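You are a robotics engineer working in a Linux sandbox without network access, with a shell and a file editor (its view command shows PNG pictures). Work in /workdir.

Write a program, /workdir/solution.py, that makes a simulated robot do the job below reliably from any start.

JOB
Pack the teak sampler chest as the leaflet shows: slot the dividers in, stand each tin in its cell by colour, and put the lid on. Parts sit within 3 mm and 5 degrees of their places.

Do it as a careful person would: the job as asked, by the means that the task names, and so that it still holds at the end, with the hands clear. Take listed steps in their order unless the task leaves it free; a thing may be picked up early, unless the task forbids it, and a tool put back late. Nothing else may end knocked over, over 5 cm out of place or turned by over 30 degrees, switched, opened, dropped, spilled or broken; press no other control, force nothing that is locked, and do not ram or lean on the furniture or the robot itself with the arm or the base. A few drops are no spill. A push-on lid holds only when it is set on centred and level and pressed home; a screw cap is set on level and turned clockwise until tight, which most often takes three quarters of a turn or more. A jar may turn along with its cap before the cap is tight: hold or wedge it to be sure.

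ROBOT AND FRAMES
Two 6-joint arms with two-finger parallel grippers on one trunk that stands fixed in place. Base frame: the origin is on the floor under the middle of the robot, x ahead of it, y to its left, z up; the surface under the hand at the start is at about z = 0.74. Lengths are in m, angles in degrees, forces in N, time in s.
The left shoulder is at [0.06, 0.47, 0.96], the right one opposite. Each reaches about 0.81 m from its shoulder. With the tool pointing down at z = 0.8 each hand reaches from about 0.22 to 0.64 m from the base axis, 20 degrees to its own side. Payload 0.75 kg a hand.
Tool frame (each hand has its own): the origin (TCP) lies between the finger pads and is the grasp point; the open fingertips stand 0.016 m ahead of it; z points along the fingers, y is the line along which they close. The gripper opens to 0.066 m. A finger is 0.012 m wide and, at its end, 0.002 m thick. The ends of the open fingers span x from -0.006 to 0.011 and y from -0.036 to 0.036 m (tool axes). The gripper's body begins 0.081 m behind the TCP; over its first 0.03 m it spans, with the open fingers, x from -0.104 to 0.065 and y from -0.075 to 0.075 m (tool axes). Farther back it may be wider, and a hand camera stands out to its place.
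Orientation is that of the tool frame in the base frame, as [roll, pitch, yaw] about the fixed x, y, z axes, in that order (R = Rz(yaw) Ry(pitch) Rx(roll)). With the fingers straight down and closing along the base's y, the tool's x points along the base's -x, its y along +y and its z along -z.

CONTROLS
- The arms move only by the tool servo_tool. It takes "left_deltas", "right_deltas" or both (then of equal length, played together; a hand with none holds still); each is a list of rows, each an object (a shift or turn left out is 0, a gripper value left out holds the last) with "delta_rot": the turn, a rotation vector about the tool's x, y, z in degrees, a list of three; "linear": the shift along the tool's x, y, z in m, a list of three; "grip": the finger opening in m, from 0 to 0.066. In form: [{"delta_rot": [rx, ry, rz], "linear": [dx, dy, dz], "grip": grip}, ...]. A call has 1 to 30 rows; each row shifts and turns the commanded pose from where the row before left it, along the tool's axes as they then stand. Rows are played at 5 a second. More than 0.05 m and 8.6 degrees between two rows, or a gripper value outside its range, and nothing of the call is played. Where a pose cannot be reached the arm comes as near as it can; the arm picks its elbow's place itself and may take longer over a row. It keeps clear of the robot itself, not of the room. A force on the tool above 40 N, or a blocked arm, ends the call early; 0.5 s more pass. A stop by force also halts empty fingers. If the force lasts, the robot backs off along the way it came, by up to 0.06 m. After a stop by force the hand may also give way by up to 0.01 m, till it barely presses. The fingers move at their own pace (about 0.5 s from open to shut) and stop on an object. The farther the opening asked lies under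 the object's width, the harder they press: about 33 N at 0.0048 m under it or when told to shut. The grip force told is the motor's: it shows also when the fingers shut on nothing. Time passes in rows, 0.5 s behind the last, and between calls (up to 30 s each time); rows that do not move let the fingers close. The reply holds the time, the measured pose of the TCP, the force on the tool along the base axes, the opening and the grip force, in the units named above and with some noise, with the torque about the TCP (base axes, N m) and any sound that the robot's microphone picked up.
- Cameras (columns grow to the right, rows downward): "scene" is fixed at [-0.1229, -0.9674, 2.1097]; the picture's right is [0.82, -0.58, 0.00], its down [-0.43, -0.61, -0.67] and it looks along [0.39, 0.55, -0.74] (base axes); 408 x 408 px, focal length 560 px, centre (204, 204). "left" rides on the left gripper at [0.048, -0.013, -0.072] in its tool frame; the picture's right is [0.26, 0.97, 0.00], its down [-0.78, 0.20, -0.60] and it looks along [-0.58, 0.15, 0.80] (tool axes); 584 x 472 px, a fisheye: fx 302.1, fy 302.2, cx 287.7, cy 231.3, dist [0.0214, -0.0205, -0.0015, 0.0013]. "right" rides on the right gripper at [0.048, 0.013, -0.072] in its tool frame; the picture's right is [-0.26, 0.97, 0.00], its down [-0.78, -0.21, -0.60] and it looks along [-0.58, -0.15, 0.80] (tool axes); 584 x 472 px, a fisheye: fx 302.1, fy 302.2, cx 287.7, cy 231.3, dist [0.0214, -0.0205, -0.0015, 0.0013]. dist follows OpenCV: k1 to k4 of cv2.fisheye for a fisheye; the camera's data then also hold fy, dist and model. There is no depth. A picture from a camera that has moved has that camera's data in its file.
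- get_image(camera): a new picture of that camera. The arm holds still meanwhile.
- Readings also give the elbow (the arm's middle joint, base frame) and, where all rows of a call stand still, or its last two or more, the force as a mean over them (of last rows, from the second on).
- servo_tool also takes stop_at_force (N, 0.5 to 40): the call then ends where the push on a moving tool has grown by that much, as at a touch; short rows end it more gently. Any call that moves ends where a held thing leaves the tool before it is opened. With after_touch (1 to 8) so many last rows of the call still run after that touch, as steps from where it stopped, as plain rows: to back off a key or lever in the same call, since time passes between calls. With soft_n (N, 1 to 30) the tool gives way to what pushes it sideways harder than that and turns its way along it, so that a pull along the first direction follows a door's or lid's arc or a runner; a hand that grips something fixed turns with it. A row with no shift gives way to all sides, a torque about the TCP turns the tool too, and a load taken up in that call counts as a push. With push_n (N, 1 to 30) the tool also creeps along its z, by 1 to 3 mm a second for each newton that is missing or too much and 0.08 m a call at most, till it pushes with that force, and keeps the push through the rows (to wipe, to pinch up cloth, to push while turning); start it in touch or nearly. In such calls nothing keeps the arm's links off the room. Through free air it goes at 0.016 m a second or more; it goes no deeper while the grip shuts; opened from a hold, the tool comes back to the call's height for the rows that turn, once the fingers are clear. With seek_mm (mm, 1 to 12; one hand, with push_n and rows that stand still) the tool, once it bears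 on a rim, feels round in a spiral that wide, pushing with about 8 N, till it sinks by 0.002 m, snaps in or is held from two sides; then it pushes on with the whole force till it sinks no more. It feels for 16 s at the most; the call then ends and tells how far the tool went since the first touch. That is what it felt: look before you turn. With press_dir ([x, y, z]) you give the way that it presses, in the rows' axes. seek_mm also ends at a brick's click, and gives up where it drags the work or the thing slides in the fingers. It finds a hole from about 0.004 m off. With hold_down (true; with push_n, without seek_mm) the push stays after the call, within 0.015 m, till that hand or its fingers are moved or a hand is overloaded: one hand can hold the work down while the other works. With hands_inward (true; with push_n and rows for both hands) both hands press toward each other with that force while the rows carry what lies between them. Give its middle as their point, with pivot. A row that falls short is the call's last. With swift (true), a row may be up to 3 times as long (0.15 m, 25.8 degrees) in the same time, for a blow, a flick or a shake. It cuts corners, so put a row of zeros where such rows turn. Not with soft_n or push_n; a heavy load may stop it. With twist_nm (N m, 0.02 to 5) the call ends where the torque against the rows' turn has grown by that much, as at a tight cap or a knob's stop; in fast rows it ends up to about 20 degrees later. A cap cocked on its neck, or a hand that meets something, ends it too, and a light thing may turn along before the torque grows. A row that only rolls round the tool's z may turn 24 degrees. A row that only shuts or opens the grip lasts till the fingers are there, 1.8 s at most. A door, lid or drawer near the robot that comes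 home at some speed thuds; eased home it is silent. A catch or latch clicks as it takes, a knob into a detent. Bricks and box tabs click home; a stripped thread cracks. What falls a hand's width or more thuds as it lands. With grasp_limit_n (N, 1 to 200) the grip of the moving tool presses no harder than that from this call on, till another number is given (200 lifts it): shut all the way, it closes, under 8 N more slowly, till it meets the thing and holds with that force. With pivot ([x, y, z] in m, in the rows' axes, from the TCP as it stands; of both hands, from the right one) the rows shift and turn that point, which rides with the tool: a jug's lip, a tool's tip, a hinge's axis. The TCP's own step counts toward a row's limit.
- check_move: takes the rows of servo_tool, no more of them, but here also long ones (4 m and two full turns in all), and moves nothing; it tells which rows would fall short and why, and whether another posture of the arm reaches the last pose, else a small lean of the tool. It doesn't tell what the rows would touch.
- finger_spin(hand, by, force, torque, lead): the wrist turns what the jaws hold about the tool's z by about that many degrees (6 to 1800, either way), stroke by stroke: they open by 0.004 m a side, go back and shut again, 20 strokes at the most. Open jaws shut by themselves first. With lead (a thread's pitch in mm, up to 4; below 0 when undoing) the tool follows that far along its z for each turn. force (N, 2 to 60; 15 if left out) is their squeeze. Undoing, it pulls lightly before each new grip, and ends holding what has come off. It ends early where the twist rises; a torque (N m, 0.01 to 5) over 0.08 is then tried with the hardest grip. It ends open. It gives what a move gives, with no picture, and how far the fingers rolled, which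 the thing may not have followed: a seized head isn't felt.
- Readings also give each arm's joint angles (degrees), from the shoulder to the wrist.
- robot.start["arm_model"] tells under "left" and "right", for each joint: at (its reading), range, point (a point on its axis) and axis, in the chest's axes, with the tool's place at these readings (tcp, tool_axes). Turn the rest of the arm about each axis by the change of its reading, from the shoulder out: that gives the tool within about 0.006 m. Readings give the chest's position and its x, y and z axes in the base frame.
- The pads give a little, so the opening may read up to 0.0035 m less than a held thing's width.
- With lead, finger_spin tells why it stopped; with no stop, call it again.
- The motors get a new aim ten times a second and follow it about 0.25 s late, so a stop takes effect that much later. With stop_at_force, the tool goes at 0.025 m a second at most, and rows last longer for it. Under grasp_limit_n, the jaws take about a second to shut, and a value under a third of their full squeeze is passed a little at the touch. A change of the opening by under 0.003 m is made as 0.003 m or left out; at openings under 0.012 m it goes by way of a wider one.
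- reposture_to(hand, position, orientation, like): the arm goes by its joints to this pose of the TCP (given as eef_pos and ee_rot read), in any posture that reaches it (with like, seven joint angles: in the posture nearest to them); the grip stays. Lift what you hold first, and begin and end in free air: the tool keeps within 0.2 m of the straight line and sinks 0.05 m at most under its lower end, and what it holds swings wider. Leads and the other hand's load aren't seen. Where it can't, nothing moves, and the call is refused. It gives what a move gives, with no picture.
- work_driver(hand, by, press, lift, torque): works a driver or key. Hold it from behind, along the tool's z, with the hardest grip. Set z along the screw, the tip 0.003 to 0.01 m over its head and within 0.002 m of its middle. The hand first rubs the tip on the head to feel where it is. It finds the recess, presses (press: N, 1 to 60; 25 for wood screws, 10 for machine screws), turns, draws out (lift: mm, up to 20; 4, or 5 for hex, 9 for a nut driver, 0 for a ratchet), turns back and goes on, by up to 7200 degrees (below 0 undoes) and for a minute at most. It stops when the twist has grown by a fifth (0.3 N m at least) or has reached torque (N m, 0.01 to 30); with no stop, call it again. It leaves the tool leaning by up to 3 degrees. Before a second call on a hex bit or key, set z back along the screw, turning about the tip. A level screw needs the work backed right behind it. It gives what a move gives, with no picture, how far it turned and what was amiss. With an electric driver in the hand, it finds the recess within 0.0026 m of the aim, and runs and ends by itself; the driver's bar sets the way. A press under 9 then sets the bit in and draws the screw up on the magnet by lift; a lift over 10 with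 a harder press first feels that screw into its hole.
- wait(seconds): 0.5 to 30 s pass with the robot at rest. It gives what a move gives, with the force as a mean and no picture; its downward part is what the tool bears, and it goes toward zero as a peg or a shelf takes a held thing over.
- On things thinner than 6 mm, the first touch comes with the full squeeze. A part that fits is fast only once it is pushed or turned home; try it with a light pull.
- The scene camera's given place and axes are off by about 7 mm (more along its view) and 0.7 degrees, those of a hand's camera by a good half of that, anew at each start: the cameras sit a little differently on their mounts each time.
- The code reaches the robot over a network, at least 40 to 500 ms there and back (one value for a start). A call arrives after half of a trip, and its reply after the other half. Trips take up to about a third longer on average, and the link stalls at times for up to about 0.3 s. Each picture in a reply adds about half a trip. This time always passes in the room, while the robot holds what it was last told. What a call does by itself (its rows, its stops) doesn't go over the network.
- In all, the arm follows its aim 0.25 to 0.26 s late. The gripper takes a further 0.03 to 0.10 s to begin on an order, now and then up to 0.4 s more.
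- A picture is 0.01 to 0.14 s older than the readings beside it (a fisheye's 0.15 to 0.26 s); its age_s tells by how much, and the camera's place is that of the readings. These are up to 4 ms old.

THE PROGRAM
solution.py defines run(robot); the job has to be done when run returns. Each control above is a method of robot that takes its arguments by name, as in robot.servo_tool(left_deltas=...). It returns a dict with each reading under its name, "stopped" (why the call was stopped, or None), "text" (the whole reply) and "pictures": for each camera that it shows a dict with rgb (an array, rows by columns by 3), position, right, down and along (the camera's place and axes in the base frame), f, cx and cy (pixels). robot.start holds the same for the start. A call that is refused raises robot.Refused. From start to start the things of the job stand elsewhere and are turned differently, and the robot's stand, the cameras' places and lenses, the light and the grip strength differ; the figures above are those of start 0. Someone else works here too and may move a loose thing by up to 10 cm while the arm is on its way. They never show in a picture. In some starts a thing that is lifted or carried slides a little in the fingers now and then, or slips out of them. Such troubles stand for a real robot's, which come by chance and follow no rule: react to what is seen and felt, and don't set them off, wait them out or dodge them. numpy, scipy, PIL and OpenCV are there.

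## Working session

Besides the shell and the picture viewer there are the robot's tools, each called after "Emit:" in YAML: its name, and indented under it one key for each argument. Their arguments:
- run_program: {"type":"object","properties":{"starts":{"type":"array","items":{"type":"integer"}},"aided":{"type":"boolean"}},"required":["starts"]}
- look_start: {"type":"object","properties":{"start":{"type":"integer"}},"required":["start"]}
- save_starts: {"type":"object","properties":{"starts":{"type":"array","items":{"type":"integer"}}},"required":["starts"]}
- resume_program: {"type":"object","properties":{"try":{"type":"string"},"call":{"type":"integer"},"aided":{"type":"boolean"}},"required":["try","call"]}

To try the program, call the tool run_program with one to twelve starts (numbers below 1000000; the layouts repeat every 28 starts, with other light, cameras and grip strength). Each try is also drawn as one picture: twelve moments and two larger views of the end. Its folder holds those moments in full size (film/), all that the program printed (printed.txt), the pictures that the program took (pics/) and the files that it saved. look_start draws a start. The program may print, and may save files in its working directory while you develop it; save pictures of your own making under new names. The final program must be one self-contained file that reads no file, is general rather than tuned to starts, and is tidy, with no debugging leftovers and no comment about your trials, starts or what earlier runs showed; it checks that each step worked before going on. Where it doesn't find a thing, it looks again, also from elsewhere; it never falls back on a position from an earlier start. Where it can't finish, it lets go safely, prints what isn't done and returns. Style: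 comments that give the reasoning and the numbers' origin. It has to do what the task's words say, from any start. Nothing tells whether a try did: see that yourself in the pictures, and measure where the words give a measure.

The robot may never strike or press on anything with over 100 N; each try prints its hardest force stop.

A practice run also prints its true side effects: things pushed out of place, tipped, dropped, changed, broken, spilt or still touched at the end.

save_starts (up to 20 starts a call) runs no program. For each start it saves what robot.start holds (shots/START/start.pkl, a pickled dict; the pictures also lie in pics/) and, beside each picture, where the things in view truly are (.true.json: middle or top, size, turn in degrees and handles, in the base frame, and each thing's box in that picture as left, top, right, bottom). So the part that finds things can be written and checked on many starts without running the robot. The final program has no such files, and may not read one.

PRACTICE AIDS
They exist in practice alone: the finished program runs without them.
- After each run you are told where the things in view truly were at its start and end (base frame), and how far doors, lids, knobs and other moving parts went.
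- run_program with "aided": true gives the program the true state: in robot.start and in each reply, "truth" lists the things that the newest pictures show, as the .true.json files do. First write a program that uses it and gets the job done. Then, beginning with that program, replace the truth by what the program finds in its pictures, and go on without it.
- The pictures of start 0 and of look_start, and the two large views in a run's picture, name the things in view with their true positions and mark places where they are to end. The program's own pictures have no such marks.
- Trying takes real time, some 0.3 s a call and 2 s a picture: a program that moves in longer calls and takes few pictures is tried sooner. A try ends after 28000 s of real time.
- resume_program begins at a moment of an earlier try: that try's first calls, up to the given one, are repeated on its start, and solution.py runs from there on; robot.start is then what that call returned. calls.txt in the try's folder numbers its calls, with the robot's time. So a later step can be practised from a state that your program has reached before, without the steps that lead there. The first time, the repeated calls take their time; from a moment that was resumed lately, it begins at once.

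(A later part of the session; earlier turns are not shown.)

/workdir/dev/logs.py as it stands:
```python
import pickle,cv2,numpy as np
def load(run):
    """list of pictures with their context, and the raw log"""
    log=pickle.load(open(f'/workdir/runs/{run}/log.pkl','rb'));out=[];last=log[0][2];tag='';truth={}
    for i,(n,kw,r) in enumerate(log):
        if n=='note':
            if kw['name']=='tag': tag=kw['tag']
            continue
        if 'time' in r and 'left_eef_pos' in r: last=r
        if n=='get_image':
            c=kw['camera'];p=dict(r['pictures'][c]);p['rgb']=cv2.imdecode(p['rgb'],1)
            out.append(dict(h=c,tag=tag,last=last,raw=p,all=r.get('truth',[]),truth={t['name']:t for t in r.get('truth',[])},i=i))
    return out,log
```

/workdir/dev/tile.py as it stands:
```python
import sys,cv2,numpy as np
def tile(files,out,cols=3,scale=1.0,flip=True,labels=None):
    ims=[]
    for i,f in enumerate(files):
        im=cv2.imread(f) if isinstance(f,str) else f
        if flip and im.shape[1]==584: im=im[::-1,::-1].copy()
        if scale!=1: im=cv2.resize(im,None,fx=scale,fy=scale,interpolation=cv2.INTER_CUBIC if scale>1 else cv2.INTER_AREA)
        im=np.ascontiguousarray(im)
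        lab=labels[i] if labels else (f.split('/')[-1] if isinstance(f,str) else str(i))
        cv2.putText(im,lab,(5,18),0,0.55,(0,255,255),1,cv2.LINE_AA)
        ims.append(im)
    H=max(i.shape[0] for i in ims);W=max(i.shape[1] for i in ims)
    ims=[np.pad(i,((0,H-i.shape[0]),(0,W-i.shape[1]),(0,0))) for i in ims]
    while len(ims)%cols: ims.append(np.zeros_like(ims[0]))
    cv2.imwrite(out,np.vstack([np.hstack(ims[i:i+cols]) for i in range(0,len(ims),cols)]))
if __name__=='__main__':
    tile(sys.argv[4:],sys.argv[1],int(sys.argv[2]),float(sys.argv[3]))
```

```bash
cd /workdir && cat src/70_eyes*
```

```text
# ---------------------------------------------------------------------------
# Looking for things and at them
# ---------------------------------------------------------------------------

OVER_ALL = 0.828    # clears the tallest things: the lid's knob (0.806) and a tin in its cell (0.811)
CLEAR = 0.86        # so does an empty hand with its TCP at this height, uncalibrated as it may be
FOUND = 0.36        # share of its outline that a thing shows at least where it really is
MARKED = 0.25       # a leaf or a notch gives its patch more contrast than this, grain and sheen less
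# Spots to look at; between them they cover the table in reach.
SPOTS = [(0.55, 0.02), (0.55, -0.27), (0.55, 0.3), (0.35, -0.02), (0.36, -0.25), (0.36, 0.25),
         (0.5, -0.47), (0.5, 0.47), (0.55, -0.12), (0.55, 0.14)]


class Eyes:
    def __init__(self, robot):
        self.robot, self.world = robot, World()
        self.arms = {side: Arm(robot, self.world, side, self.hear) for side in SIDES}
        self.hear(robot.start)
        self.mount, self.balance = {}, {}
        self.unsure = {"chest"}     # things that may be the other way round
        for side, arm in self.arms.items():
            self.mount[side] = inv(pose_read(robot.start, side)) @ camera_pose(robot.start["pictures"][side])
            self.world.put(arm.camera, self.mount[side], spread((3, 3, 6), 0.25), side)

    def hear(self, reply):
        for side in SIDES:
            self.world.arm_read(side, joints_for(side, pose_read(reply, side)), reply[side + "_grip_width"])

    def other(self, arm):
        return self.arms["left" if arm.side == "right" else "right"]

    def on(self, parent):
        """The known things that lie in the chest or, for None, about the table."""
        return [name for name in self.world.shape if self.world.parent[name] == parent]

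    def picture(self, arm, masked=True):
        picture = self.robot.get_image(camera=arm.side)["pictures"][arm.side]
        if arm.side not in self.balance:
            self.balance[arm.side] = table_colour(picture["rgb"])
        view = View(arm.camera, picture, self.balance[arm.side])
        if masked:
            view.clear = ~view.mask(self.world.scene(arm.camera, without=PARTS))
        return view

    def home(self, arm):
        return pose((0.27, np.sign(SHOULDER[arm.side][1]) * 0.33, 0.94), pointing(0))

    def begin(self):
        """Brings both arms to a known command, and measures the cameras' mounts on the fingers."""
        for arm in self.arms.values():
            arm.resync(self.home(arm))
            arm.grip(WIDE)
            view = self.picture(arm, masked=False)
            self.world.absorb(arm.camera, arm.side, *self.world.sight(view, arm.side, 0)[:3])

    def rise(self, arm):
        """Goes straight up till the hand, and what it holds, can pass over everything."""
        lack = CLEAR - arm.tool[2, 3]
        if arm.held:
            lack = OVER_ALL - apply(self.world.where(arm.held), PARTS[arm.held].shape.corners)[:, 2].min()
        if lack > 0.006:
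            arm.go(raised(arm.tool, lack), pace=0.015, free=False)
        return arm.tool[2, 3] + min(lack, 0)

    def travel(self, arm, T):
        """Up, across and down; an empty hand opens on the way."""
        how = {"pace": 0.025} if arm.held else {"grip": WIDE}
        if np.linalg.norm(T[:2, 3] - arm.tool[:2, 3]) > 0.02 or arm.miss(T)[1] > 15 * DEG:
            height = self.rise(arm)
            if T[2, 3] < height - 0.006:
                arm.go(raised(T, height - T[2, 3]), **how)
        arm.go(T, **how)

    def park(self, arm):
        if arm.miss(self.home(arm))[0] > 0.03:
            self.travel(arm, self.home(arm))

    def vantage(self, arm, spot, distance):
        """A pose from which the spot shows just under the gap between the open fingers."""
        target = np.array([*spot, TABLE + 0.03])
        toward = target - SHOULDER[arm.side]
        ray = np.array([-0.36, 0.13 * np.sign(SHOULDER[arm.side][1]), 0.92])
        for lean in (0, 8, 16, 24, 32):
            axes = pointing(np.arctan2(toward[1], toward[0]), lean * DEG)
            T = pose(target - axes @ (self.mount[arm.side][:3, 3] + distance * ray), axes)
            if arm.reaches(T):
                return T
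        return None

    def look_at(self, spot, distance, arm=None):
        """A view of a spot by this hand, else by the nearest empty one; None if neither gets there."""
        for arm in [arm] if arm else sorted(self.arms.values(), key=lambda a: -spot[1] * SHOULDER[a.side][1]):
            T = self.vantage(arm, spot, distance)
            if T is not None and not arm.held:
                if np.linalg.norm(self.other(arm).tool[:2, 3] - T[:2, 3]) < 0.3:
                    self.park(self.other(arm))
                self.travel(arm, T)
                return self.picture(arm)
        return None

    def see(self, view, names):
        """Fits the named things where they are thought to be: {name: whether it is there} for those in view."""
        world, there = self.world, {}
        for name in names:
            sighting = world.sight(view, name)
            if sighting and sighting.share < FOUND + 0.14 and (world.parent[name] != "chest" or name in TINS):
                # It may have been nudged, or have slid and swung between the pads.
                slack = world.sliding(name, 3 if world.parent[name] else 8, 5) + spread(1, 0.5)
                if world.parent[name] in SIDES:
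                    slack = carried(spread((5, 1, 5), (1, 6, 2)), world.value[name])
                wider = world.sight(view, name, slack)
                if wider and wider.share > max(FOUND, sighting.share) + 0.12:
                    NOTE("phase", text=f"    wider {name} {sighting.share:.2f} {wider.share:.2f} {(log6(inv(world.between(view.camera, name)[0]) @ wider.pose) / np.repeat([MM, DEG], 3)).round(1)}")
                    world.loosen(name, slack)
                    sighting = wider
            NOTE("see", thing=name, sighting=sighting, before=world.between(view.camera, name)[0])
            if sighting:
                there[name] = sighting.share > FOUND
            if there.get(name):
                world.absorb(view.camera, name, *sighting[:3])
                if name in self.unsure:
                    self.find_front(view) if name == "chest" else self.find_top(view, name)
        NOTE("state", eyes=self, view=view)
        return there

    def patch(self, view, T, normal, points):
        """The colours of a flat patch (mm, in T's axes); None unless it is in plain view at over 20 degrees."""
        points = apply(T, np.array(points) * MM)
        distance, pixels = np.linalg.norm(points, axis=1), view.project(points)
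        rays = points / distance[:, None]
        plain = view.shows(pixels) & (cast(self.world.scene(view.camera), rays)[0] > distance - 2 * MM)
        if plain.mean() < 0.7 or (rays @ T[:3, :3] @ normal).mean() > -0.35:
            return None
        return view.sample(pixels[None, plain])[0]

    def find_front(self, view):
        """Turns the chest's axes so that the brass plate is at -y, once a long side is in plain view."""
        T = self.world.between(view.camera, "chest")[0]
        side = np.sign(inv(T)[1, 3])
        colours = self.patch(view, T, (0, side, 0), [(x, 64 * side, z) for x in range(-20, 21, 2) for z in range(16, 27, 2)])
        if colours is not None:
            a, b, _ = colour_of(colours)
            NOTE("front", red=np.median(a - 0.55 * b), b=np.median(b), side=side)
            self.unsure.remove("chest")
            if (np.median(a - 0.55 * b) < 0.02) == (side > 0):
                self.world.turn_about("chest", flat(0, 0, 0, np.pi))

    def find_top(self, view, name):
        """Tells a fallen part's top from its foot by the leaf or the notches, once either end is in plain view."""
        part, T = PARTS[name], self.world.between(view.camera, name)[0]
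        contrasts = np.full(2, np.nan)
        for end, (normal, points) in product((0, 1), part.mark):
            colours = self.patch(view, T @ rolled(part.shape, end * np.pi), normal, points)
            if colours is not None:
                light = np.percentile(colours, (8, 92), axis=0) + 30
                contrasts[end] = np.log(light[1] / light[0]).max()
        NOTE("top", thing=name, contrasts=contrasts)
        marked, plain = np.nan_to_num(contrasts, nan=MARKED)
        if abs(marked - plain) > 0.08:
            self.unsure.remove(name)
            if plain > marked:
                self.world.turn_about(name, rolled(part.shape, np.pi))

    def spot(self, view, name, within=1.0, fallen=False):
        """Looks all over a picture for a thing that is not where it was, or not yet known."""
        part, world = PARTS[name], self.world
        last = world.where(name) if name in world.value else None
        inside = self.on("chest") if name == "chest" else []
        stuffs = {PARTS[thing].shape.stuff[0] for thing in (name, *inside) if thing == name or thing in TINS}
        floor = TABLE if name == "chest" else TRAY_FLOOR
        camera, scene = world.where(view.camera), world.scene(view.camera, [name, *inside])
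        tilt = np.sqrt(np.diag(world.doubt(None, view.camera))[3:].max()) / DEG
        twins = [other for other, shape in world.shape.items() if other != name and shape.stuff[0] == part.shape.stuff[0]]
        best, merit = None, 0
        for footprint, stances in [(part.footprint, [None]), *(part.fallen if fallen else [])]:
            heights, half = (np.array(sizes) * MM for sizes in footprint)
            places = likely_places(view, camera, stuffs, floor + heights, half)
            for (score, x, y, yaw), askew in product(places, stances):
                if (score < (0.35 if askew else 0.5) or last is not None and np.linalg.norm(last[:2, 3] - (x, y)) > within
                        or not askew and any(world.shape[twin].gap(apply(inv(world.where(twin)), [(x, y, floor + 0.01)])) < 6 * MM
                                             for twin in twins)):
                    continue
                if last is not None:
                    yaw = yaw_of(last) + wrap(yaw - yaw_of(last), np.pi)
                if askew:
                    rest = stance(part.shape, *askew)
                    doubt = carried(spread(5, (10 if part.along else 4, 4, 5)), pose(-part.shape.middle, rest[:3, :3]))
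                else:
                    rest, doubt = np.eye(4), spread(5 + tilt, (0.5 + tilt, 0.5 + tilt, 5))
                T = inv(camera) @ flat(x, y, floor, yaw) @ rest
                sighting = fit(view, part.shape, T, doubt,
                               scene + [(world.shape[other], T @ world.value[other]) for other in inside])
                NOTE("spot", thing=name, at=(score, x, y, yaw), sighting=sighting, askew=askew)
                # Lid and empty chest are told apart by the knob and the grooves.
                if sighting and sighting.share > FOUND + 0.1 and sighting.least > 0.25:
                    if sighting.share + (0.5 * score if askew else 0.5 * score + 0.05) > merit:
                        best, merit = (sighting, askew, doubt), sighting.share + (0.5 * score if askew else 0.5 * score + 0.05)
        if best:
            sighting, askew, doubt = best
            T = camera @ sighting.pose
            if not askew:
                T = flat(*T[:2, 3], floor, yaw_of(T))
                doubt = spread((60, 60, 0.2), (0.1, 0.1, 20)) if name == "chest" else spread((60, 60, 1.5), (0.5, 0.5, 20))
            world.shape[name] = part.shape
            world.put(name, T, doubt)
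            world.absorb(view.camera, name, *sighting[:3])
            if fallen and part.mark:
                self.unsure.add(name)
                self.find_top(view, name)
            NOTE("phase", text=f"    spotted {name} {world.where(name)[:3, 3].round(3)} {askew} {merit:.2f}")
        return bool(best)

    def survey(self, view):
        """Checks all that lies about; gives what was seen, and whether any of it had been moved."""
        for name in self.on(None):
            self.world.nudge(name, 1, 0.5)
        there = self.see(view, self.on(None))
        moved = [name for name in there if not there[name] and self.spot(view, name, within=0.13)]
        NOTE("state", eyes=self, view=view)
        return there | dict.fromkeys(moved, True), bool(moved)

    def search(self, name):
        """Looks at one spot after another, first where the thing was last seen."""
        world, spots = self.world, SPOTS
        NOTE("phase", text=f"search {name}")
        if name in world.value:
            world.lose(name)
            last = world.where(name)[:2, 3]
            spots = [last, *sorted(SPOTS, key=lambda spot: np.linalg.norm(spot - last))]
        for distance in (0.32, 0.25):
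            for spot in spots:
                view = self.look_at(spot, distance)
                if view is None:
                    continue
                self.survey(view)
                for missing in sorted(PARTS, key=lambda n: n != "lid"):
                    if missing not in world.shape:
                        self.spot(view, missing)
                NOTE("state", eyes=self, view=view)
                if name in world.shape:
                    return
        raise Defeat(f"the {name} is nowhere to be seen")
```

```bash
cd /workdir && cat src/80_job*
```

```text
# ---------------------------------------------------------------------------
# The job
# ---------------------------------------------------------------------------

# Where both arms reach every cell; the chest lies across, well onto the table.
BENCH = (0.315, -0.005)
Plan = namedtuple("Plan", "arm hold goal")


class Job(Eyes):
    def goals(self, name, hold):
        """The poses that a thing may end in when held so: the chest's in the base frame, else in the chest."""
        part = PARTS[name]
        if name == "chest":
            return [flat(*BENCH, TABLE, yaw) for yaw in both(np.pi / 2)]
        return [flat(*np.array(part.seat) * MM, (facing - hold[3]) * DEG) for facing in part.facings]

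    def plan(self, name):
        """The arm, hold and goal with the least lean and twist that reach, and leave the fingers room."""
        part, world = PARTS[name], self.world
        start, options = world.where(name), []
        base, rise = (np.eye(4), 0.03) if name == "chest" else (world.where("chest"), 0.075)
        for arm, hold, lean in product(self.arms.values(), part.holds, range(0, 41, 4)):
            G = hold_pose(hold, lean)
            if not all(arm.reaches(raised(start @ G, z)) for z in (0, 0.08)):
                continue
            first = arm.joints_to(start @ G) / DEG
            for goal in self.goals(name, hold):
                if all(arm.reaches(raised(base @ goal @ G, z)) for z in (0, rise)):
                    last = arm.joints_to(base @ goal @ G) / DEG
                    cost = lean + (abs(first[5]) + abs(last[5])) / 15 + max(0, 44 - min(first[2], last[2]))
                    if name == "chest":
                        cost += abs(last[5] - first[5] - last[0] + first[0]) / 8 + 6 * (hold[1] == 0)
                    options.append((cost, Plan(arm, G, goal)))
        best, least = None, np.inf
        for cost, plan in sorted(options, key=lambda option: option[0]):
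            if cost < least:
                gaps = [world.room(T @ plan.hold, part.opening * MM, name) for T in (start, base @ plan.goal)]
                cost += 8 * max(0, 8 - gaps[0] / MM) + 8 * max(0, 3 - gaps[1] / MM)
                if cost < least:
                    best, least = plan, cost
                    NOTE("plan", text=f"{plan.arm.side} cost {cost:.0f} gaps {np.round(gaps, 3)} lean {np.arccos(-plan.hold[2, 2]) / DEG:.0f}")
        if best is None:
            raise Defeat(f"the {name} is out of reach")
        return best

    def post(self, arm):
        """Stations the free hand where its camera sees two sides of the chest, clear of the other."""
        chest, sign = self.world.where("chest")[:2, 3], np.sign(SHOULDER[arm.side][1])
        for facing in -sign * np.array([130, 115, 100, 85, 70]) * DEG:
            T = pose((*(chest - 0.235 * rot_z(facing)[:2, 0]), 0.85), pointing(facing + sign * 3 * DEG, 12 * DEG))
            if arm.reaches(T):
                if arm.miss(T)[0] > 0.02:
                    self.travel(arm, T)
                    arm.relax()
                return

    def pick(self, name):
        """Closes on a thing, looking at it and its neighbours at each stage of the way down."""
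        part, world = PARTS[name], self.world
        if name not in world.shape:
            self.search(name)
        plan = self.plan(name)
        arm = plan.arm
        NOTE("phase", text=f"pick {name} {arm.side}")
        if part.watched and np.linalg.norm(world.where(name)[:2, 3] - self.other(arm).tool[:2, 3]) > 0.3:
            self.post(self.other(arm))
        else:
            self.park(self.other(arm))
        top = part.shape.corners[:, 2].max() - apply(plan.hold, FINGERTIPS)[2]
        self.travel(arm, raised(world.where(name) @ plan.hold, 0.08))
        world.loosen(name, spread((3, 3, 0), (0, 0, 2)))
        for above, tolerance in ((top + 0.014, 2 * part.leeway * MM), (0, part.leeway * MM)):
            for _ in range(4):
                self.check(arm, name, around=above > 0)
                if not arm.reaches(world.where(name) @ plan.hold):
                    raise Setback(f"the {name} lies too far for this hold")
                shift, turn = arm.miss(raised(world.where(name) @ plan.hold, above))
                if shift < tolerance and turn < tolerance / MM * DEG:
                    break
                arm.go(raised(world.where(name) @ plan.hold, above), pace=0.012, grip=part.opening * MM)
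                world.loosen(name, spread((0.5, 0.5, 0), (0, 0, 0.3)))
            if above > 0:
                arm.go(world.where(name) @ plan.hold, pace=0.012)
        held = world.between(arm.side, name)[0]
        arm.grip(0.0, grasp_limit_n=part.squeeze)
        NOTE("phase", text=f"  gripped {arm.opening / MM:.1f} miss {shift / MM:.1f} {turn / DEG:.1f}")
        # The pads give by up to 3.5 mm.
        if not max(part.width - 3.6, 1) < arm.opening / MM < part.width + 1.5:
            arm.grip(part.opening * MM)
            raise Setback(f"the fingers missed the {name}")
        arm.held, arm.width = name, arm.opening
        held[1, 3] -= apply(held, apply(plan.hold, FINGERTIPS))[1]
        world.put(name, held, 4 * spread(*part.play), arm.side)
        return plan

    def check(self, arm, name, around):
        view = self.picture(arm)
        there, moved = self.survey(view) if around and name in self.on(None) else (self.see(view, [name]), False)
        if not there.get(name):
            self.world.lose(name)
        if moved or not there.get(name):
            raise Setback(f"the {name} or a neighbour has been moved")

    def let_go(self, arm, opening):
        arm.held = None
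        arm.grip(opening)
        arm.go(raised(arm.tool, 0.055), pace=0.012, free=False, grip=None)

    def chest_on_bench(self):
        chest = self.world.where("chest")
        return np.linalg.norm(chest[:2, 3] - BENCH) < 0.02 and abs(wrap(yaw_of(chest) - np.pi / 2, np.pi)) < 8 * DEG

    def fetch_chest(self, plan):
        """Moves the chest, held by a wall and just clear of the table, to the bench."""
        world, (arm, _, goal) = self.world, plan
        start, G = arm.tool, inv(world.value["chest"])
        arm.go(raised(start, 0.025), pace=0.01, free=False)
        # Its corners would sweep the trays if it were turned before it is out from between them.
        arm.go(pose((min(0, 0.37 - world.where("chest")[0, 3]), 0, 0.025)) @ start, pace=0.02, free=False)
        arm.go(raised(goal @ G, 0.025), pace=0.02, free=False)
        arm.go(raised(goal @ G, 0.002), pace=0.008, free=False)
        T = world.where("chest")
        world.put("chest", flat(*T[:2, 3], TABLE, yaw_of(T)), spread((8, 8, 0.2), (0.1, 0.1, 5)))
        self.let_go(arm, 0.04)
        self.inspect(arm)

    def inspect(self, arm=None):
        """Looks down into the chest; gives what shows there."""
        view = self.look_at(self.world.where("chest")[:2, 3], 0.22, arm)
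        self.world.loosen("chest", spread((3, 3, 0), (0, 0, 2)))
        there = self.see(view, ["chest", *self.on("chest")]) if view else {}
        if not there.get("chest"):
            self.world.lose("chest")
            raise Setback("the chest has been moved")
        return there

    def ready_chest(self):
        if "chest" not in self.world.shape:
            self.search("chest")
        if not self.on("chest") and not self.chest_on_bench():
            self.fetch_chest(self.pick("chest"))
        for arm in self.arms["right"], self.arms["left"]:
            if not self.front_known:
                self.park(self.other(arm))
                self.post(arm)
                self.see(self.picture(arm), ["chest"])
        if not self.front_known:
            self.world.lose("chest")
            raise Setback("the chest's front does not show")

    def watch(self, arm, name, both_eyes):
        """Measures the held part and the chest anew."""
        there = self.see(self.picture(arm), [name] if name == "lid" else ["chest", name])
        if both_eyes:
            second = self.see(self.picture(self.other(arm)), ["chest", name])
            there = {thing: there.get(thing) or second.get(thing) for thing in ("chest", name)}
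        if not there.get("chest"):
            self.world.lose("chest")
            raise Setback("the chest has been moved")
        if not there.get(name):
            raise Setback(f"the {name} does not show in the hand")

    def off_seat(self, name, goal):
        return log6(inv(goal) @ self.world.between("chest", name)[0])

    def height_of(self, name, goal):
        """How high the highest corner of a part's foot stands over its seat."""
        off = self.off_seat(name, goal)
        return off[2] + PARTS[name].shape.corners.max(0)[:2] @ abs(off[[4, 3]])

    def tool_for(self, name, goal, above):
        return self.world.where("chest") @ raised(goal, above) @ inv(self.world.value[name])

    def dip(self, name, plan, level, tight, beyond):
        """Lines a part up just over a level and takes it down through that by the shoulder alone.

        The other joints stick and slip by some 0.7 mm at each move; left
        alone they hold, and the shoulder's arc is known beforehand.
        """
        part, world, (arm, _, goal) = PARTS[name], self.world, plan
        reach = part.shape.corners.max(0)[1::-1] * part.watched
        for step in range(10):
            q = arm.joints_to(self.tool_for(name, goal, level))
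            q[1] -= 0.55 * DEG
            if abs(q[1] - arm.joints[1]) < 0.15 * DEG:
                q[1] = arm.joints[1]
            arm.follow([q])
            self.watch(arm, name, part.watched and step == 0)
            target, true = world.where("chest") @ raised(goal, level), arm.joints + world.joint_error(arm.side)
            now, then = [log6(inv(target) @ tool_pose(arm.side, true + [0, d, 0, 0, 0, 0]) @ world.value[name])
                         for d in (0, DEG)]
            degrees = now[2] / (now[2] - then[2])
            entry = now + degrees * (then - now)
            miss = abs(entry[:2]) + reach * abs(entry[5])
            NOTE("phase", text=f"  hover {now[2] / MM:.1f} entry {(entry[:2] / MM).round(2)} {(entry[3:] / DEG).round(2)} miss {(miss / MM).round(2)}")
            if (miss < np.array(tight) * MM * (1 + 0.1 * step)).all():
                break
        arm.follow([arm.joints + [0, (degrees + beyond) * DEG * t, 0, 0, 0, 0] for t in (0.33, 0.67, 1)], free=False)
        self.feel(arm, name)
        NOTE("phase", text=f"  dipped to {level / MM:.1f}: {self.height_of(name, goal) / MM:.1f} {(self.off_seat(name, goal) / np.repeat([MM, DEG], 3)).round(1)}")

    def feel(self, arm, name):
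        """Looks again after a move in which the part or the chest may have given way."""
        self.world.loosen(name, spread(*PARTS[name].play))
        self.world.loosen("chest", spread((0.7, 0.7, 0), (0, 0, 0.4)))
        self.watch(arm, name, PARTS[name].watched)

    def bring(self, name, plan):
        """Carries a held part over its seat."""
        part, world, (arm, _, goal) = PARTS[name], self.world, plan
        self.rise(arm)
        if "chest" not in world.shape:
            self.search("chest")
        if part.watched:
            self.post(self.other(arm))
        world.loosen(name, 4 * spread(*part.play))
        self.see(self.picture(arm), [name])
        NOTE("phase", text=f"carry {name}")
        self.travel(arm, self.tool_for(name, goal, OVER_ALL - TABLE - part.seat[2] * MM))
        world.loosen(name, 2 * spread(*part.play))
        world.loosen("chest", spread((2, 2, 0), (0, 0, 1)))
        self.watch(arm, name, part.watched)

    def watch_lid(self, arm):
        """Once the lid hides the rim, the chest's outline tells no more than that it is still there."""
        self.world.loosen("lid", spread(0.3, 0.5))
        self.see(self.picture(arm), ["lid"])
        view = self.picture(self.other(arm))
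        chest = self.world.sight(view, "chest", spread(1, 0.5))
        if not (self.see(view, ["lid"]).get("lid") and chest and chest.share > FOUND - 0.1):
            raise Setback("the lid or the chest is not where it should be")

    def set_on(self, name, plan):
        """Hooks one corner of the lid over the lip and draws it against that, which squares it up.

        There is 0.7 mm of play round the lip. Tilted by 3 and 2 degrees, the corner hangs
        6 mm lower than its neighbours; shifted by up to 9 mm, the lid clears the tins.
        """
        arm, _, goal = plan
        x, y = -np.sign(apply(inv(self.world.where("chest") @ goal), SHOULDER[arm.side])[:2])

        def aim(outward, above, tilt):
            askew = exp6(np.r_[np.array([x * outward, y * outward, above]) * MM, np.array([-3 * y, 2 * x, 0]) * tilt * DEG])
            return self.tool_for(name, goal @ askew, 0)

        for above, tolerance in ((48, 4 * MM), (18, 1.5 * MM)):
            for _ in range(4):
                off = log6(inv(arm.tool) @ aim(3, above, 1))
                NOTE("phase", text=f"  hover {above} {(off / np.repeat([MM, DEG], 3)).round(1)}")
                if max(*abs(off[:2]), abs(off[2]) / 3, 0.1 * abs(off[5])) < tolerance:
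                    break
                arm.go(aim(3, above, 1), pace=0.008)
                self.watch(arm, name, True) if above == 48 else self.watch_lid(arm)
        for stage in ((3, 8.5, 1), (-5, 8, 1), (-4, 0, 0), (0, -3, 0)):
            arm.go(aim(*stage), pace=0.003, free=False)
        self.watch_lid(arm)
        NOTE("phase", text=f"  down {self.height_of(name, goal) / MM:.1f} {(self.off_seat(name, goal) / np.repeat([MM, DEG], 3)).round(1)}")
        if self.height_of(name, goal) > 5 * MM:
            raise Setback("the lid has caught on the lip")
        arm.press(10)
        self.watch_lid(arm)
        NOTE("phase", text=f"  pressed {self.height_of(name, goal) / MM:.1f} {(self.off_seat(name, goal) / np.repeat([MM, DEG], 3)).round(1)}")

    def push_home(self, name, plan):
        """Takes a part that has entered down to the floor; tells whether it got there."""
        arm, _, goal = plan
        if name in TINS:
            arm.go(self.tool_for(name, goal, 0.006), pace=0.006, free=False)
            self.dip(name, plan, 0, (0.8, 0.8), 0.25)
        else:
            arm.go(self.tool_for(name, goal, -0.003), pace=0.005, free=False)
            self.feel(arm, name)
            NOTE("phase", text=f"  pushed {self.height_of(name, goal) / MM:.1f} {(self.off_seat(name, goal) / np.repeat([MM, DEG], 3)).round(1)}")
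            if 1.2 * MM < self.height_of(name, goal) < 6 * MM:
                arm.press(8)
                self.feel(arm, name)
                NOTE("phase", text=f"  pressed {self.height_of(name, goal) / MM:.1f} {(self.off_seat(name, goal) / np.repeat([MM, DEG], 3)).round(1)}")
        return self.height_of(name, goal) < 2 * MM

    def slot_in(self, name, plan):
        """Lowers a divider or a tin, and lines it up anew just over any level at which it catches."""
        part, (arm, _, goal) = PARTS[name], plan
        level = (part.entry - part.seat[2]) * MM
        arm.go(self.tool_for(name, goal, level + 0.012), pace=0.008)
        for _ in range(6):
            self.dip(name, plan, level, part.tight, 0.6)
            if self.height_of(name, goal) < level - 1 * MM:
                if self.push_home(name, plan):
                    return
                level = self.height_of(name, goal)
            arm.go(raised(arm.tool, 0.005), free=False)
        raise Setback(f"the {name} does not go in")

    def place(self, name, plan):
        part, world, (arm, _, goal) = PARTS[name], self.world, plan
        entered = name != "lid" and "chest" in world.shape and np.linalg.norm(self.off_seat(name, goal)[:3]) < 6 * MM
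        if not (entered and self.push_home(name, plan)):
            self.bring(name, plan)
            (self.set_on if name == "lid" else self.slot_in)(name, plan)
        doubt = spread(1.5, 1) if part.watched else spread((1.5, 1.5, 0.4), 0.2)
        world.put(name, goal @ pose(self.off_seat(name, goal)[:3] * (1, 1, 0)), doubt, "chest")
        self.let_go(arm, min(part.opening, part.width + 16) * MM)
        there = self.see(self.picture(self.other(arm)), [name]) if name == "lid" else self.inspect(arm)
        off = self.off_seat(name, goal)
        NOTE("phase", text=f"  final {[n for n in there if not there[n]]} {(off / np.repeat([MM, DEG], 3)).round(1)}")
        if not there.get(name):
            world.lose(name)
        if not there.get(name) or (self.height_of(name, goal) > 4 * MM if name == "lid" else np.linalg.norm(off[:3]) > 2 * MM):
            raise Setback(f"the {name} is not in its place")

    def put_in(self, name):
        plan = None
        for _ in range(6):
            try:
                if not (plan and plan.arm.held):
                    for arm in self.arms.values():
                        if arm.held:
                            raise Defeat(f"the {arm.held} is still in the hand")
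                    self.ready_chest()
                    plan = self.pick(name)
                return self.place(name, plan)
            except Setback as setback:
                NOTE("phase", text=f"SETBACK {setback}")
        raise Defeat(f"the {name} could not be put in")


def run(robot):
    job = Job(robot)
    job.begin()
    try:
        for name in list(PARTS)[1:]:
            job.put_in(name)
    except Defeat as defeat:
        print(defeat)
    for arm in job.arms.values():
        job.park(arm)
```

```bash
cd /workdir && cat dev/build.sh dev/rec.py dev/sub.py dev/fallen.py dev/x_drop.py dev/story.py dev/judge.py; ls runs; ls dev
```

```text
#!/bin/bash
# build.sh [extra files...] : development build with the recorder
cd /workdir; cat src/*.py "$@" dev/rec.py > solution.py; python3 -m py_compile solution.py && wc -l solution.py


# ---- development recorder (not part of the final program) ----
import pickle as _pk, traceback as _tb, copy as _cp
LIMIT=620
class _Rec:
    def __init__(s,robot):
        s._r=robot; s.start=robot.start; s.Refused=robot.Refused; s.log=[('start',{},s._strip(robot.start))]; s.calls=0
    def _strip(s,r):
        r=dict(r)
        if 'pictures' in r: r['pictures']={c:{k:(v if k!='rgb' else cv2.imencode('.png',v)[1]) for k,v in p.items()} for c,p in r['pictures'].items()}
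        return r
    def note(s,name,**kw):
        if name=='state':
            e=kw.pop('eyes');w=e.world;v=kw.pop('view')
            kw=dict(camera=v.camera,balance=e.balance[v.camera[0]],value=dict(w.value),parent=dict(w.parent),joints=dict(w.joints),opening=dict(w.opening),known=list(w.shape),
                    slot=dict(w.slot),covariance=w.covariance.astype('f4'),where={n:w.where(n) for n in [*w.shape,*SIDES]})
        if kw.get('sighting') is not None: kw['sighting']=kw['sighting']._asdict()
        s.log.append(('note',dict(kw,name=name,call=s.calls),None))
    def __getattr__(s,n):
        f=getattr(s._r,n)
        def g(**kw):
            if s.calls>LIMIT: raise RuntimeError('call limit')
            r=f(**kw); s.calls+=1; s.log.append((n,kw,s._strip(r))); return r
        return g
_run=run
def run(robot):
    global NOTE
    rec=_Rec(robot); NOTE=rec.note
    try: _run(rec)
    except Exception: NOTE('phase',text=_tb.format_exc()); print(_tb.format_exc()[-400:])
    finally: _pk.dump(rec.log,open('log.pkl','wb'))
import glob
def sub(key,a,b,n=1):
    f=glob.glob(f'/workdir/src/{key}*')[0];s=open(f).read();assert s.count(a)>=1,(f,a)
    assert n==0 or s.count(a)==1,('many',a)
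    open(f,'w').write(s.replace(a,b))
# fallen.py RUNGLOB regex : offline test of the finder on dropped parts
import sys;sys.path.insert(0,'/workdir/dev')
from drops import *
import lib,re
LOG=[]
def note(n,**k): LOG.append((n,k))
lib.NOTE=note
def eyes_of(w):
    e=Eyes.__new__(Eyes);e.world=w;e.unsure=set();return e
ims=[];labs=[]
for run,name,fs,t in drops(sys.argv[1]):
    if not re.search(sys.argv[2],name) or t is None: continue
    print(run,name,'true',t['centre'],'tilt',t['tilt'],'yaw',t['yaw'])
    for f in fs[:int(sys.argv[3]) if len(sys.argv)>3 else 2]:
        v,w=view_of(f);e=eyes_of(w);LOG.clear();t0=time.time()
        ok=e.spot(v,name,fallen=True)
        sp=sorted([(round(float(k['sighting'].share),2),round(float(k['at'][0]),2),k['askew']) for n,k in LOG if n=='spot' and k['sighting']],key=lambda a:-a[0])[:4]
        if ok:
            T=w.where(name);c=apply(T,PARTS[name].shape.middle)
            print('   ',f['call'],'err',((c-t['centre'])*1000).round(0),'tilt',np.degrees(np.arccos(T[2,2].clip(-1,1))).round(0),[k['contrasts'] for n,k in LOG if n=='top'],sp,f'{time.time()-t0:.1f}s')
        else: print('   ',f['call'],'NOT FOUND',sp)
        if len(sys.argv)>4:
            items=[]
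            if ok: o=Outline(v,w.shape[name],w.between(v.camera,name)[0],w.scene(v.camera,[name]),3);items=[(o.pixels,[[0,255,0]])]
            u=v.project(apply(inv(w.where(v.camera)),t['centre'])).astype(int).clip((100,90),(484,382))
            ims.append(draw(v,items,2,(u[0]-100,u[1]-90,u[0]+100,u[1]+90)));labs.append(f"{run[9:]} {name[:5]} {f['call']}")
if ims: tile(ims,'/workdir/out/t.png',5,0.75,flip=False,labels=labs)


def drop(job, name, rng, tilt):
    plan = job.pick(name)
    arm = plan.arm
    job.rise(arm)
    T = pose((*rng.normal(0, 0.005, 2), 0)) @ arm.tool @ exp6(np.r_[0, 0, 0, tilt * DEG, rng.normal(0, 4) * DEG, rng.normal(0, 4) * DEG])
    arm.go(T, free=False)
    arm.held = None
    arm.grip(WIDE)
    job.world.lose(name)
    job.robot.wait(seconds=2)
    NOTE("phase", text=f"DROPPED {name} {tilt:.0f}")
    return arm


def run(robot):
    job = Job(robot)
    rng = np.random.default_rng(int(abs(robot.start["left_eef_pos"][0]) * 1e4))
    job.begin()
    job.ready_chest()
    job.search("long divider")
    job.search("red tin")
    for name in [*rng.permutation(list(PARTS)[1:4])[:2], *rng.permutation(TINS)[:3], "lid"]:
        name = str(name)
        try:
            arm = drop(job, name, rng, rng.normal(0, 5) if name not in TINS else rng.choice([-1, 1]) * rng.uniform(15, 35))
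        except (Setback, Defeat) as s:
            NOTE("phase", text=f"SETBACK {s}")
            continue
        last = job.world.where(name)[:2, 3]
        for shift, distance in (((0, 0), 0.32), ((0, 0), 0.22), ((-0.03, 0.11), 0.22), ((-0.03, -0.11), 0.22)):
            view = job.look_at(last + shift, distance, arm)
            if view:
                job.see(view, job.on(None))
import sys,pickle,glob,re,numpy as np
np.set_printoptions(suppress=True,linewidth=200,precision=2)
# story.py RUNGLOB [flags: s=see, p=spot, m=move, h=hover lines] [from call] [to call]
flags=sys.argv[2] if len(sys.argv)>2 else '';lo=int(sys.argv[3]) if len(sys.argv)>3 else 0;hi=int(sys.argv[4]) if len(sys.argv)>4 else 1e9
for d in sorted(glob.glob(f'/workdir/runs/{sys.argv[1]}')):
    print('==',d.split('/')[-1]);t=0
    for n,kw,r in pickle.load(open(d+'/log.pkl','rb')):
        if r and 'time' in r: t=r['time']
        if r and lo<=0:
            for k in r:
                if 'sound' in k or 'microphone' in k or 'heard' in k: print('   SOUND',t,k,r[k])
        if n!='note' or not lo<=kw['call']<=hi: continue
        c=kw['call'];k=kw['name'];s=kw.get('sighting')
        if k=='phase' and ('h' in flags or not kw['text'].startswith('  hover')): print(c,kw['text'])
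        if k=='stopped': print(c,'STOPPED',[l for l in kw['text'].split('\n') if not re.match(r'(left|right)_|chest |time',l)])
        if k=='plan' and 'l' in flags: print(c,'    plan',kw['text'])
        if k=='front': print(c,'front',round(kw['red'],2),round(kw['b'],2),kw['side'])
        if k=='see' and ('s' in flags or s and s['share']<.4 and 'w' in flags): print(c,'    see',kw['thing'],s and (round(float(s['share']),2),int(s['points'])))
        if k=='spot' and 'p' in flags: print(c,'    spot',kw['thing'],np.array(kw['at']),s and (round(float(s['share']),2),int(s['points'])))
        if k=='move' and 'm' in flags: print(c,'    move',kw['side'][0],kw['rows'],'way',np.degrees(kw['way']),'miss',np.degrees(kw['miss']))
# judge.py RUNGLOB : true offsets of the parts from their seats when last seen (aided runs only)
import sys,glob,pickle,numpy as np
SEAT={'ginger tin':(-54,27),'smoked tin':(0,27),'rosella tin':(54,27),'oolong tin':(-54,-27),'jasmine tin':(0,-27),'pandan tin':(54,-27),'long divider':(0,0),'teak lid':(0,0)}
for d in sorted(glob.glob(f'/workdir/runs/{sys.argv[1]}')):
    out={};calls=pics=0
    for n,kw,r in pickle.load(open(d+'/log.pkl','rb')):
        if n=='note': continue
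        calls+=1;pics+=n=='get_image'
        T=r.get('truth',[]);c=[t for t in T if t['name']=='teak chest']
        if not c: continue
        c=c[0];a=np.radians(c['yaw']);R=np.array([[np.cos(a),np.sin(a)],[-np.sin(a),np.cos(a)]])
        for t in T:
            p=R@(np.array(t['centre'][:2])-c['centre'][:2])*1000;nm=t['name']
            if nm=='short divider':
                if abs(p).max()<60: out['short'+'-+'[int(p[0]>0)]]=(p-[27*np.sign(p[0]),0],t['centre'][2])
            elif nm in SEAT: out[nm[:4]]=(p-SEAT[nm],t['centre'][2])
    print(d.split('/')[-1],calls,pics,' '.join(f"{k}({v[0][0]:.0f},{v[0][1]:.0f},{v[1]*1000:.0f})" for k,v in out.items()))
009_start2
010_start0
010_start2
011_start0
011_start2
012_start0
012_start2
012_start5
012_start9
013_start0
013_start9
014_start0
014_start7
015_start1
015_start10
015_start11
015_start12
015_start14
015_start15
015_start2
015_start3
015_start4
015_start5
015_start6
015_start8
016_start10
017_start16
017_start17
017_start18
017_start19
017_start21
017_start22
build.sh
cal1.py
cal2.py
chest1.py
chest2.py
chest3.py
col.py
col2.py
col3.py
col4.py
collect.py
crop.py
drift.py
drops.py
err1.py
errs.py
fallen.py
fing0.py
fing1.py
fing2.py
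fric1.py
fric2.py
fric3.py
fric4.py
geo.py
held.py
judge.py
kin.py
lagdata.py
leaf.py
lib.py
lib0.py
lidfit.py
lidtrace.py
logs.py
ortho.py
param_shapes.py
parts1.py
rec.py
sheet.py
shots.py
spots.py
spots_l.py
spotshow.py
story.py
sub.py
tile.py
tinerr.py
tinfit.py
tinfit2.py
tinsheet.py
trace.py
v1.py
x_creep.py
x_drop.py
x_fric.py
x_fric2.py
x_lid.py
z.py
zoom.py
```

```bash
cd /workdir && cat dev/shots.py dev/lib.py dev/drops.py; ls runs/017_start19 | head -30
```

```text
# shots.py RUN "[calls]" cols scale : the pictures of these calls with the world's outlines drawn in
import sys;sys.path.insert(0,'/workdir/dev')
from lib import *
def world_of(s):
    w=World();w.value,w.parent,w.joints,w.opening,w.slot=dict(s['value']),dict(s['parent']),dict(s['joints']),dict(s['opening']),dict(s['slot'])
    c=s['covariance'].astype(float);c=(c+c.T)/2;e,U=np.linalg.eigh(c);w.covariance=(U*e.clip(0))@U.T;w.shape={n:PARTS[n].shape for n in s['known']};return w
def frames(run):
    log=pickle.load(open(f'/workdir/runs/{run}/log.pkl','rb'));out={};c=0;prev=None
    for n,kw,r in log[1:]:
        if n!='note':
            c+=1
            if n=='get_image':
                p=dict(r['pictures'][kw['camera']]);p['rgb']=cv2.imdecode(p['rgb'],1);cur=out[c]=dict(raw=p,h=kw['camera'],truth={t['name']:t for t in r.get('truth',[])},see=[],prev=prev,call=c)
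        elif kw['name']=='state': cur['state']=prev=kw
        elif kw['name']=='see': cur['see'].append(kw)
    return out
def view_of(f):
    s=f['state'];w=world_of(s);v=View(s['camera'],f['raw'],s['balance']);v.clear=~v.mask(w.scene(v.camera,without=PARTS));return v,w
if __name__=='__main__':
    F=frames(sys.argv[1]);calls=[c for c in eval(sys.argv[2]) if c in F];ims=[];labs=[]
    sc=int(sys.argv[5]) if len(sys.argv)>5 else 1
    for c in calls:
        f=F[c]
        if 'state' not in f: ims.append(f['raw']['rgb'][::-1,::-1,::-1].copy());labs.append(f'{c}');continue
        v,w=view_of(f);items=[]
        for n in w.shape:
            o=Outline(v,w.shape[n],w.between(v.camera,n)[0],w.scene(v.camera,[n]),5)
            if len(o.points)>3:
                off,mer=o.candidates(2,3);sup=(mer*np.exp(-.5*(off/.8)**2)).max(1);items.append((o.pixels,np.where(sup[:,None]>.2,[[0,255,0]],[[0,0,255]])))
        crop=None
        if len(sys.argv)>6: crop=eval(sys.argv[6])
        ims.append(draw(v,items,sc,crop));labs.append(f"{c} {f['h']} "+' '.join(f"{s['thing'][:5]}:{s['sighting']['share']:.2f}" if s['sighting'] else s['thing'][:5]+':-' for s in f['see']))
    tile(ims,'/workdir/out/t.png',int(sys.argv[3]),float(sys.argv[4]),flip=False,labels=labs)
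import sys,os,glob,time,pickle
os.environ.setdefault('OPENBLAS_NUM_THREADS','1')
sys.path.insert(0,'/workdir/dev')
for _f in sorted(glob.glob('/workdir/src/*.py')): exec(compile(open(_f).read(),_f,'exec'))
from logs import load
from tile import tile
from scipy.optimize import least_squares
np.set_printoptions(suppress=True,linewidth=200,precision=2)
def show(v):
    if np.ndim(v)==2: v=log6(v)
    return f"{(v[:3]*1000).round(1)} {np.degrees(v[3:]).round(2)}"
def read_tool(r,h): return pose(r[h+'_eef_pos'],Rotation.from_euler('xyz',r[h+'_ee_rot'],degrees=True).as_matrix())
def NOTE(*a,**k): pass
def table_mode(rgbs):
    H=0
    for rgb in rgbs:
        a,b,l=colour_of(cv2.GaussianBlur(rgb.astype('f4'),(0,0),1.0));m=(l>80)&(a+b>.15)
        H=H+np.histogram2d(a[m],b[m],bins=40,range=[[-.1,.3],[.05,.45]])[0]
    i,j=np.unravel_index(cv2.GaussianBlur(H,(0,0),1.5).argmax(),H.shape);return -.095+i*.01,.055+j*.01
def views(run):
    P,log=load(run);W={h:table_mode([p['raw']['rgb'] for p in P if p['h']==h][:3]) for h in {p['h'] for p in P}}
    for p in P: p['W']=W[p['h']]
    return P
def V(p): return View(p['h'],p['raw'],p['W'])
def true_pose(t): return flat(t['centre'][0],t['centre'][1],t['centre'][2]-t['size'][2]/2,t['yaw']*DEG)
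def draw(view,items,sc=2,crop=None):
    """items: (pixels, colours)"""
    im=cv2.resize((255*(view.rgb[...,::-1].clip(0,255)*np.array([.85,1,1.1])/255.).clip(0,1)**.75).astype('u1'),None,fx=sc,fy=sc,interpolation=cv2.INTER_CUBIC)
    for px,cols in items:
        for u,c in zip(px,np.broadcast_to(cols,(len(px),3))):
            x,y=np.round((u+.5)*sc-.5).astype(int);cv2.rectangle(im,(x,y),(x+(sc>1),y+(sc>1)),tuple(int(k) for k in c),-1)
    if crop is not None:
        (cx,cy),w,h=crop;im=np.pad(im,((h,h),(w,w),(0,0)));x=int(np.clip(cx,0,583)*sc)+w//2;y=int(np.clip(cy,0,471)*sc)+h//2;im=im[y:y+h,x:x+w]
    return np.ascontiguousarray(im[::-1,::-1] if view.camera!='scene' else im)
def last_item():
    o,miss,merit,sup=fit.last;return o.pixels,np.where(sup[:,None]>.2,[[0,255,0]],[[0,0,255]])
import inspect
from scipy.spatial import cKDTree
def defaults(f): return {k:v.default for k,v in inspect.signature(f).parameters.items() if v.default is not inspect._empty}
def point_shift(a,b):
    """how each edge point of shape a moves (across its edge) in shape b"""
    ua=a.along/np.linalg.norm(a.along,axis=1,keepdims=True);ub=b.along/np.linalg.norm(b.along,axis=1,keepdims=True)
    key=lambda s,u:np.c_[s.points,(u[:,:,None]*u[:,None]).reshape(-1,9)*.02,s.owner*1.,s.faces.sum(1)*.005]
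    j=cKDTree(key(b,ub)).query(key(a,ua))[1];d=b.points[j]-a.points
    return d-ub[j]*(d*ub[j]).sum(1,keepdims=True)
def dim_rows(view,T,o,shifts,reach,scale):
    off,mer=o.candidates(reach,3);k=(mer*np.exp(-.5*(off/reach*1.5)**2)).argmax(1);r=np.arange(len(k));off,mer=off[r,k],mer[r,k]
    w=np.sqrt(ramp(mer,.05,.4)/(1+(off/scale)**2))
    J=np.stack([((view.project(apply(T,o.points+s[o.index]))-o.pixels)*o.normals).sum(1) for s in shifts],1) if len(shifts) else np.zeros((len(w),0))
    return off,w,J
def joint_jac(h,q):
    T=tool_pose(h,q);return np.stack([log6(inv(T)@tool_pose(h,q+1e-5*e))/1e-5 for e in np.eye(6)],1)
def mounts(P):
    """tool in camera, per hand"""
    M={}
    for h in ('left','right'):
        p=next(p for p in P if p['h']==h and p['tag']=='fingers');v=V(p);M0=inv(v.told)@read_tool(p['last'],h)
        S=np.diag([2.5*MM,2.5*MM,6*MM]+[.25*DEG]*3)**2;C=carry(M0)
        r=fit(v,gripper_shape(round(p['last'][h+'_grip_width'],4)),M0,C@S@C.T,[]);M[h]=M0@exp6(r[0]);M[h+'0']=M0
    return M
def fit_dims(make,G,keys,obs,sched=((2,.6),(2,.5),(1.5,.4),(1.5,.35)),prior={}):
    """obs: list of dict(v,T,others,[cov]); poses are eliminated view by view"""
    G=dict(G);G0=dict(G);n=len(keys);bias=np.zeros(2)
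    for reach,scale in sched:
        s0=make(**G);sh=[point_shift(s0,make(**dict(G,**{k:G[k]+.01})))/.01*.01 for k in keys];H=np.zeros((n+2,n+2));b=np.zeros(n+2);keep=[];stats=[]
        for d in obs:
            o=Outline(d['v'],s0,d['T'],d['others'],3)
            if len(o.points)<10: keep.append(None);continue
            off,w,J=dim_rows(d['v'],d['T'],o,sh,reach,scale);J=np.c_[J/.01,o.outer==NOTHING,o.inner==GROOVE];off=off-J[:,-2:]@bias
            A=o.jacobian*w[:,None];B=J*w[:,None];y=off*w;N=np.linalg.inv(A.T@A+np.eye(6)*1+(np.linalg.inv(d['prior'])*.1 if 'prior' in d else 0));K=N@A.T
            H+=B.T@B-B.T@A@K@B;b+=B.T@y-B.T@A@K@y;keep.append((K@y,K@B));stats.append((o,off,w,d))
        pw=np.array([prior.get(k,1.) for k in keys]+[1,1])**2
        x=np.linalg.solve(H+np.diag(pw),b+pw*np.r_[[G0[k]-G[k] for k in keys],-bias]);bias+=x[-2:]
        for k,dx in zip(keys,x):G[k]=round(float(G[k]+dx),2)
        for d,kp in zip(obs,keep):
            if kp: d['T']=d['T']@exp6(kp[0]-kp[1]@x)
        print(G,'bias',bias,np.median(abs(np.concatenate([s[1][s[2]>.2] for s in stats]))).round(3))
    return G,stats
def V(p): return View((p['h'],'camera') if p['h']!='scene' else 'scene',p['raw'],p['W'])
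def feed(w,p):
    for h in SIDES: w.arm_read(h,joints_for(h,read_tool(p['last'],h)),p['last'][h+'_grip_width'])
def calibrated(P):
    w=World();feed(w,P[1])
    for h in SIDES:
        p=next(p for p in P if p['h']==h and p['tag']=='fingers');feed(w,p);v=V(p)
        w.put(v.camera,inv(read_tool(p['last'],h))@v.told,spread([3,3,6],.25),h);r=w.sight(v,h,0);w.absorb(v.camera,h,*r[:3])
    w.shape['chest']=chest_shape();first=True
    for p in P:
        if p['tag']=='chest':
            if first: w.put('chest',true_pose(p['truth']['teak chest']),spread([.4,.4,.1],[.05,.05,.4]));first=False
            feed(w,p);v=V(p);r=w.sight(v,'chest');w.absorb(v.camera,'chest',*r[:3])
    return w
TIN={'ginger tin':YELLOW,'smoked tin':BLACK,'rosella tin':RED,'oolong tin':BLUE,'jasmine tin':WHITE,'pandan tin':GREEN}
def torque(h,q):
    F=joint_frames(h,q);ms=[(1,(F[1][:3,3]+F[2][:3,3])/2,.8),(2,(F[2][:3,3]+F[3][:3,3])/2,.6),(5,F[4][:3,3]+F[5][:3,2]*.08+F[5][:3,0]*0.0,.8)]
    out=np.zeros(6)
    for j in (1,2,4):
        for k,p,m in ms:
            if k>=j: out[j]+=np.cross(p-F[j][:3,3],[0,0,-9.8*m])@F[j][:3,1]
    return out
import sys;sys.path.insert(0,'/workdir/dev')
from shots import *
NAME={'lid':'teak lid','long divider':'long divider','first short divider':'short divider','second short divider':'short divider','yellow tin':'ginger tin','black tin':'smoked tin','red tin':'rosella tin','blue tin':'oolong tin','white tin':'jasmine tin','green tin':'pandan tin'}
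def drops(pattern):
    for d in sorted(glob.glob(f'/workdir/runs/{pattern}')):
        run=d.split('/')[-1];log=pickle.load(open(d+'/log.pkl','rb'));F=frames(run);T={};c=0
        for n,kw,r in log[1:]:
            if n!='note': c+=1;T[c]=r.get('truth',[])
        for n,kw,r in log:
            if n=='note' and kw['name']=='phase' and kw['text'].startswith('DROPPED'):
                name=' '.join(kw['text'].split()[1:-1]);fs=[F[c] for c in F if kw['call']<c and 'state' in F[c] and name not in F[c]['state']['known']][:4]
                last=World.where(world_of(fs[0]['state']),name)[:2,3]
                ts=sorted([t for t in T[fs[0]['call']] if t['name']==NAME[name]],key=lambda t:np.linalg.norm(t['centre'][:2]-last))
                yield run,name,fs,ts[0] if ts else None
if __name__=='__main__':
    ims=[];labs=[]
    for run,name,fs,t in drops(sys.argv[1]):
        if t is None or not any(k in name for k in sys.argv[2].split('|')): continue
        f=fs[1];v,w=view_of(f);u=v.project(apply(inv(w.where(v.camera)),t['centre'])).astype(int);im=draw(v,[],1)
        raw=np.pad(f['raw']['rgb'][...,::-1],((200,200),(200,200),(0,0)));ims.append(raw[u[1]+200-100:u[1]+300,u[0]+200-130:u[0]+330][::-1,::-1].copy());labs.append(f"{run[9:]} {name[:6]} t{t['tilt']} z{t['centre'][2]}")
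    tile(ims,'/workdir/out/t.png',4,1.4,flip=False,labels=labs)
calls.txt
film
film.png
log.pkl
pics
printed.txt
solution.py
```

```bash
cd /workdir && ls shots | tr '\n' ' '; python3 - <<'E'
import json,glob,numpy as np,cv2
im=np.full((700,1300,3),255,'u1')
P=lambda x,y:(int(650-y*1000),int(700-(x-0.15)*1000))
seen=set()
for d in sorted(glob.glob('shots/*')):
    f=glob.glob(d+'/pics/*scene*.true.json') or glob.glob(d+'/*scene*.true.json')
    if not f: continue
    j=json.load(open(f[0]));j=j if isinstance(j,list) else j.get('things',j)
    for t in j:
        seen.add(t['name'])
        if 'tray' in t['name'] or 'shirt' in t['name'] or 'leaflet' in t['name'] or 'chest' in t['name']:
            a=np.radians(t['yaw']);R=np.array([[np.cos(a),-np.sin(a)],[np.sin(a),np.cos(a)]])
            c=[R@(np.array(s)*t['size'][:2]/2)+t['centre'][:2] for s in ((1,1),(1,-1),(-1,-1),(-1,1))]
            col=(0,0,255) if 'chest' in t['name'] else (255,0,0) if 'tray' in t['name'] else (0,160,0)
            cv2.polylines(im,[np.array([P(*p) for p in c])],True,col)
for x in (0.215,0.3,0.4,0.5,0.6): cv2.line(im,P(x,-.65),P(x,.65),(180,180,180));cv2.putText(im,str(x),P(x,.64),0,.5,(0,0,0))
for y in np.arange(-.5,.51,.1): cv2.line(im,P(.15,y),P(.85,y),(220,220,220));cv2.putText(im,f'{y:.1f}',P(.16,y),0,.5,(0,0,0))
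cv2.imwrite('out/t.png',im);print(seen)
E
```

```text
0 1 10 100005 1003 11 116 12 13 14 145 15 16 17 18 19 2 20 200006 2007 21 22 23 24 25 26 27 29 3 300007 3011 4 400008 4019 5 500009 5023 58 6 60001 600010 7 70002 8 80003 87 9 90004 Traceback (most recent call last):
  File "<stdin>", line 12, in <module>
KeyError: 'yaw'
```

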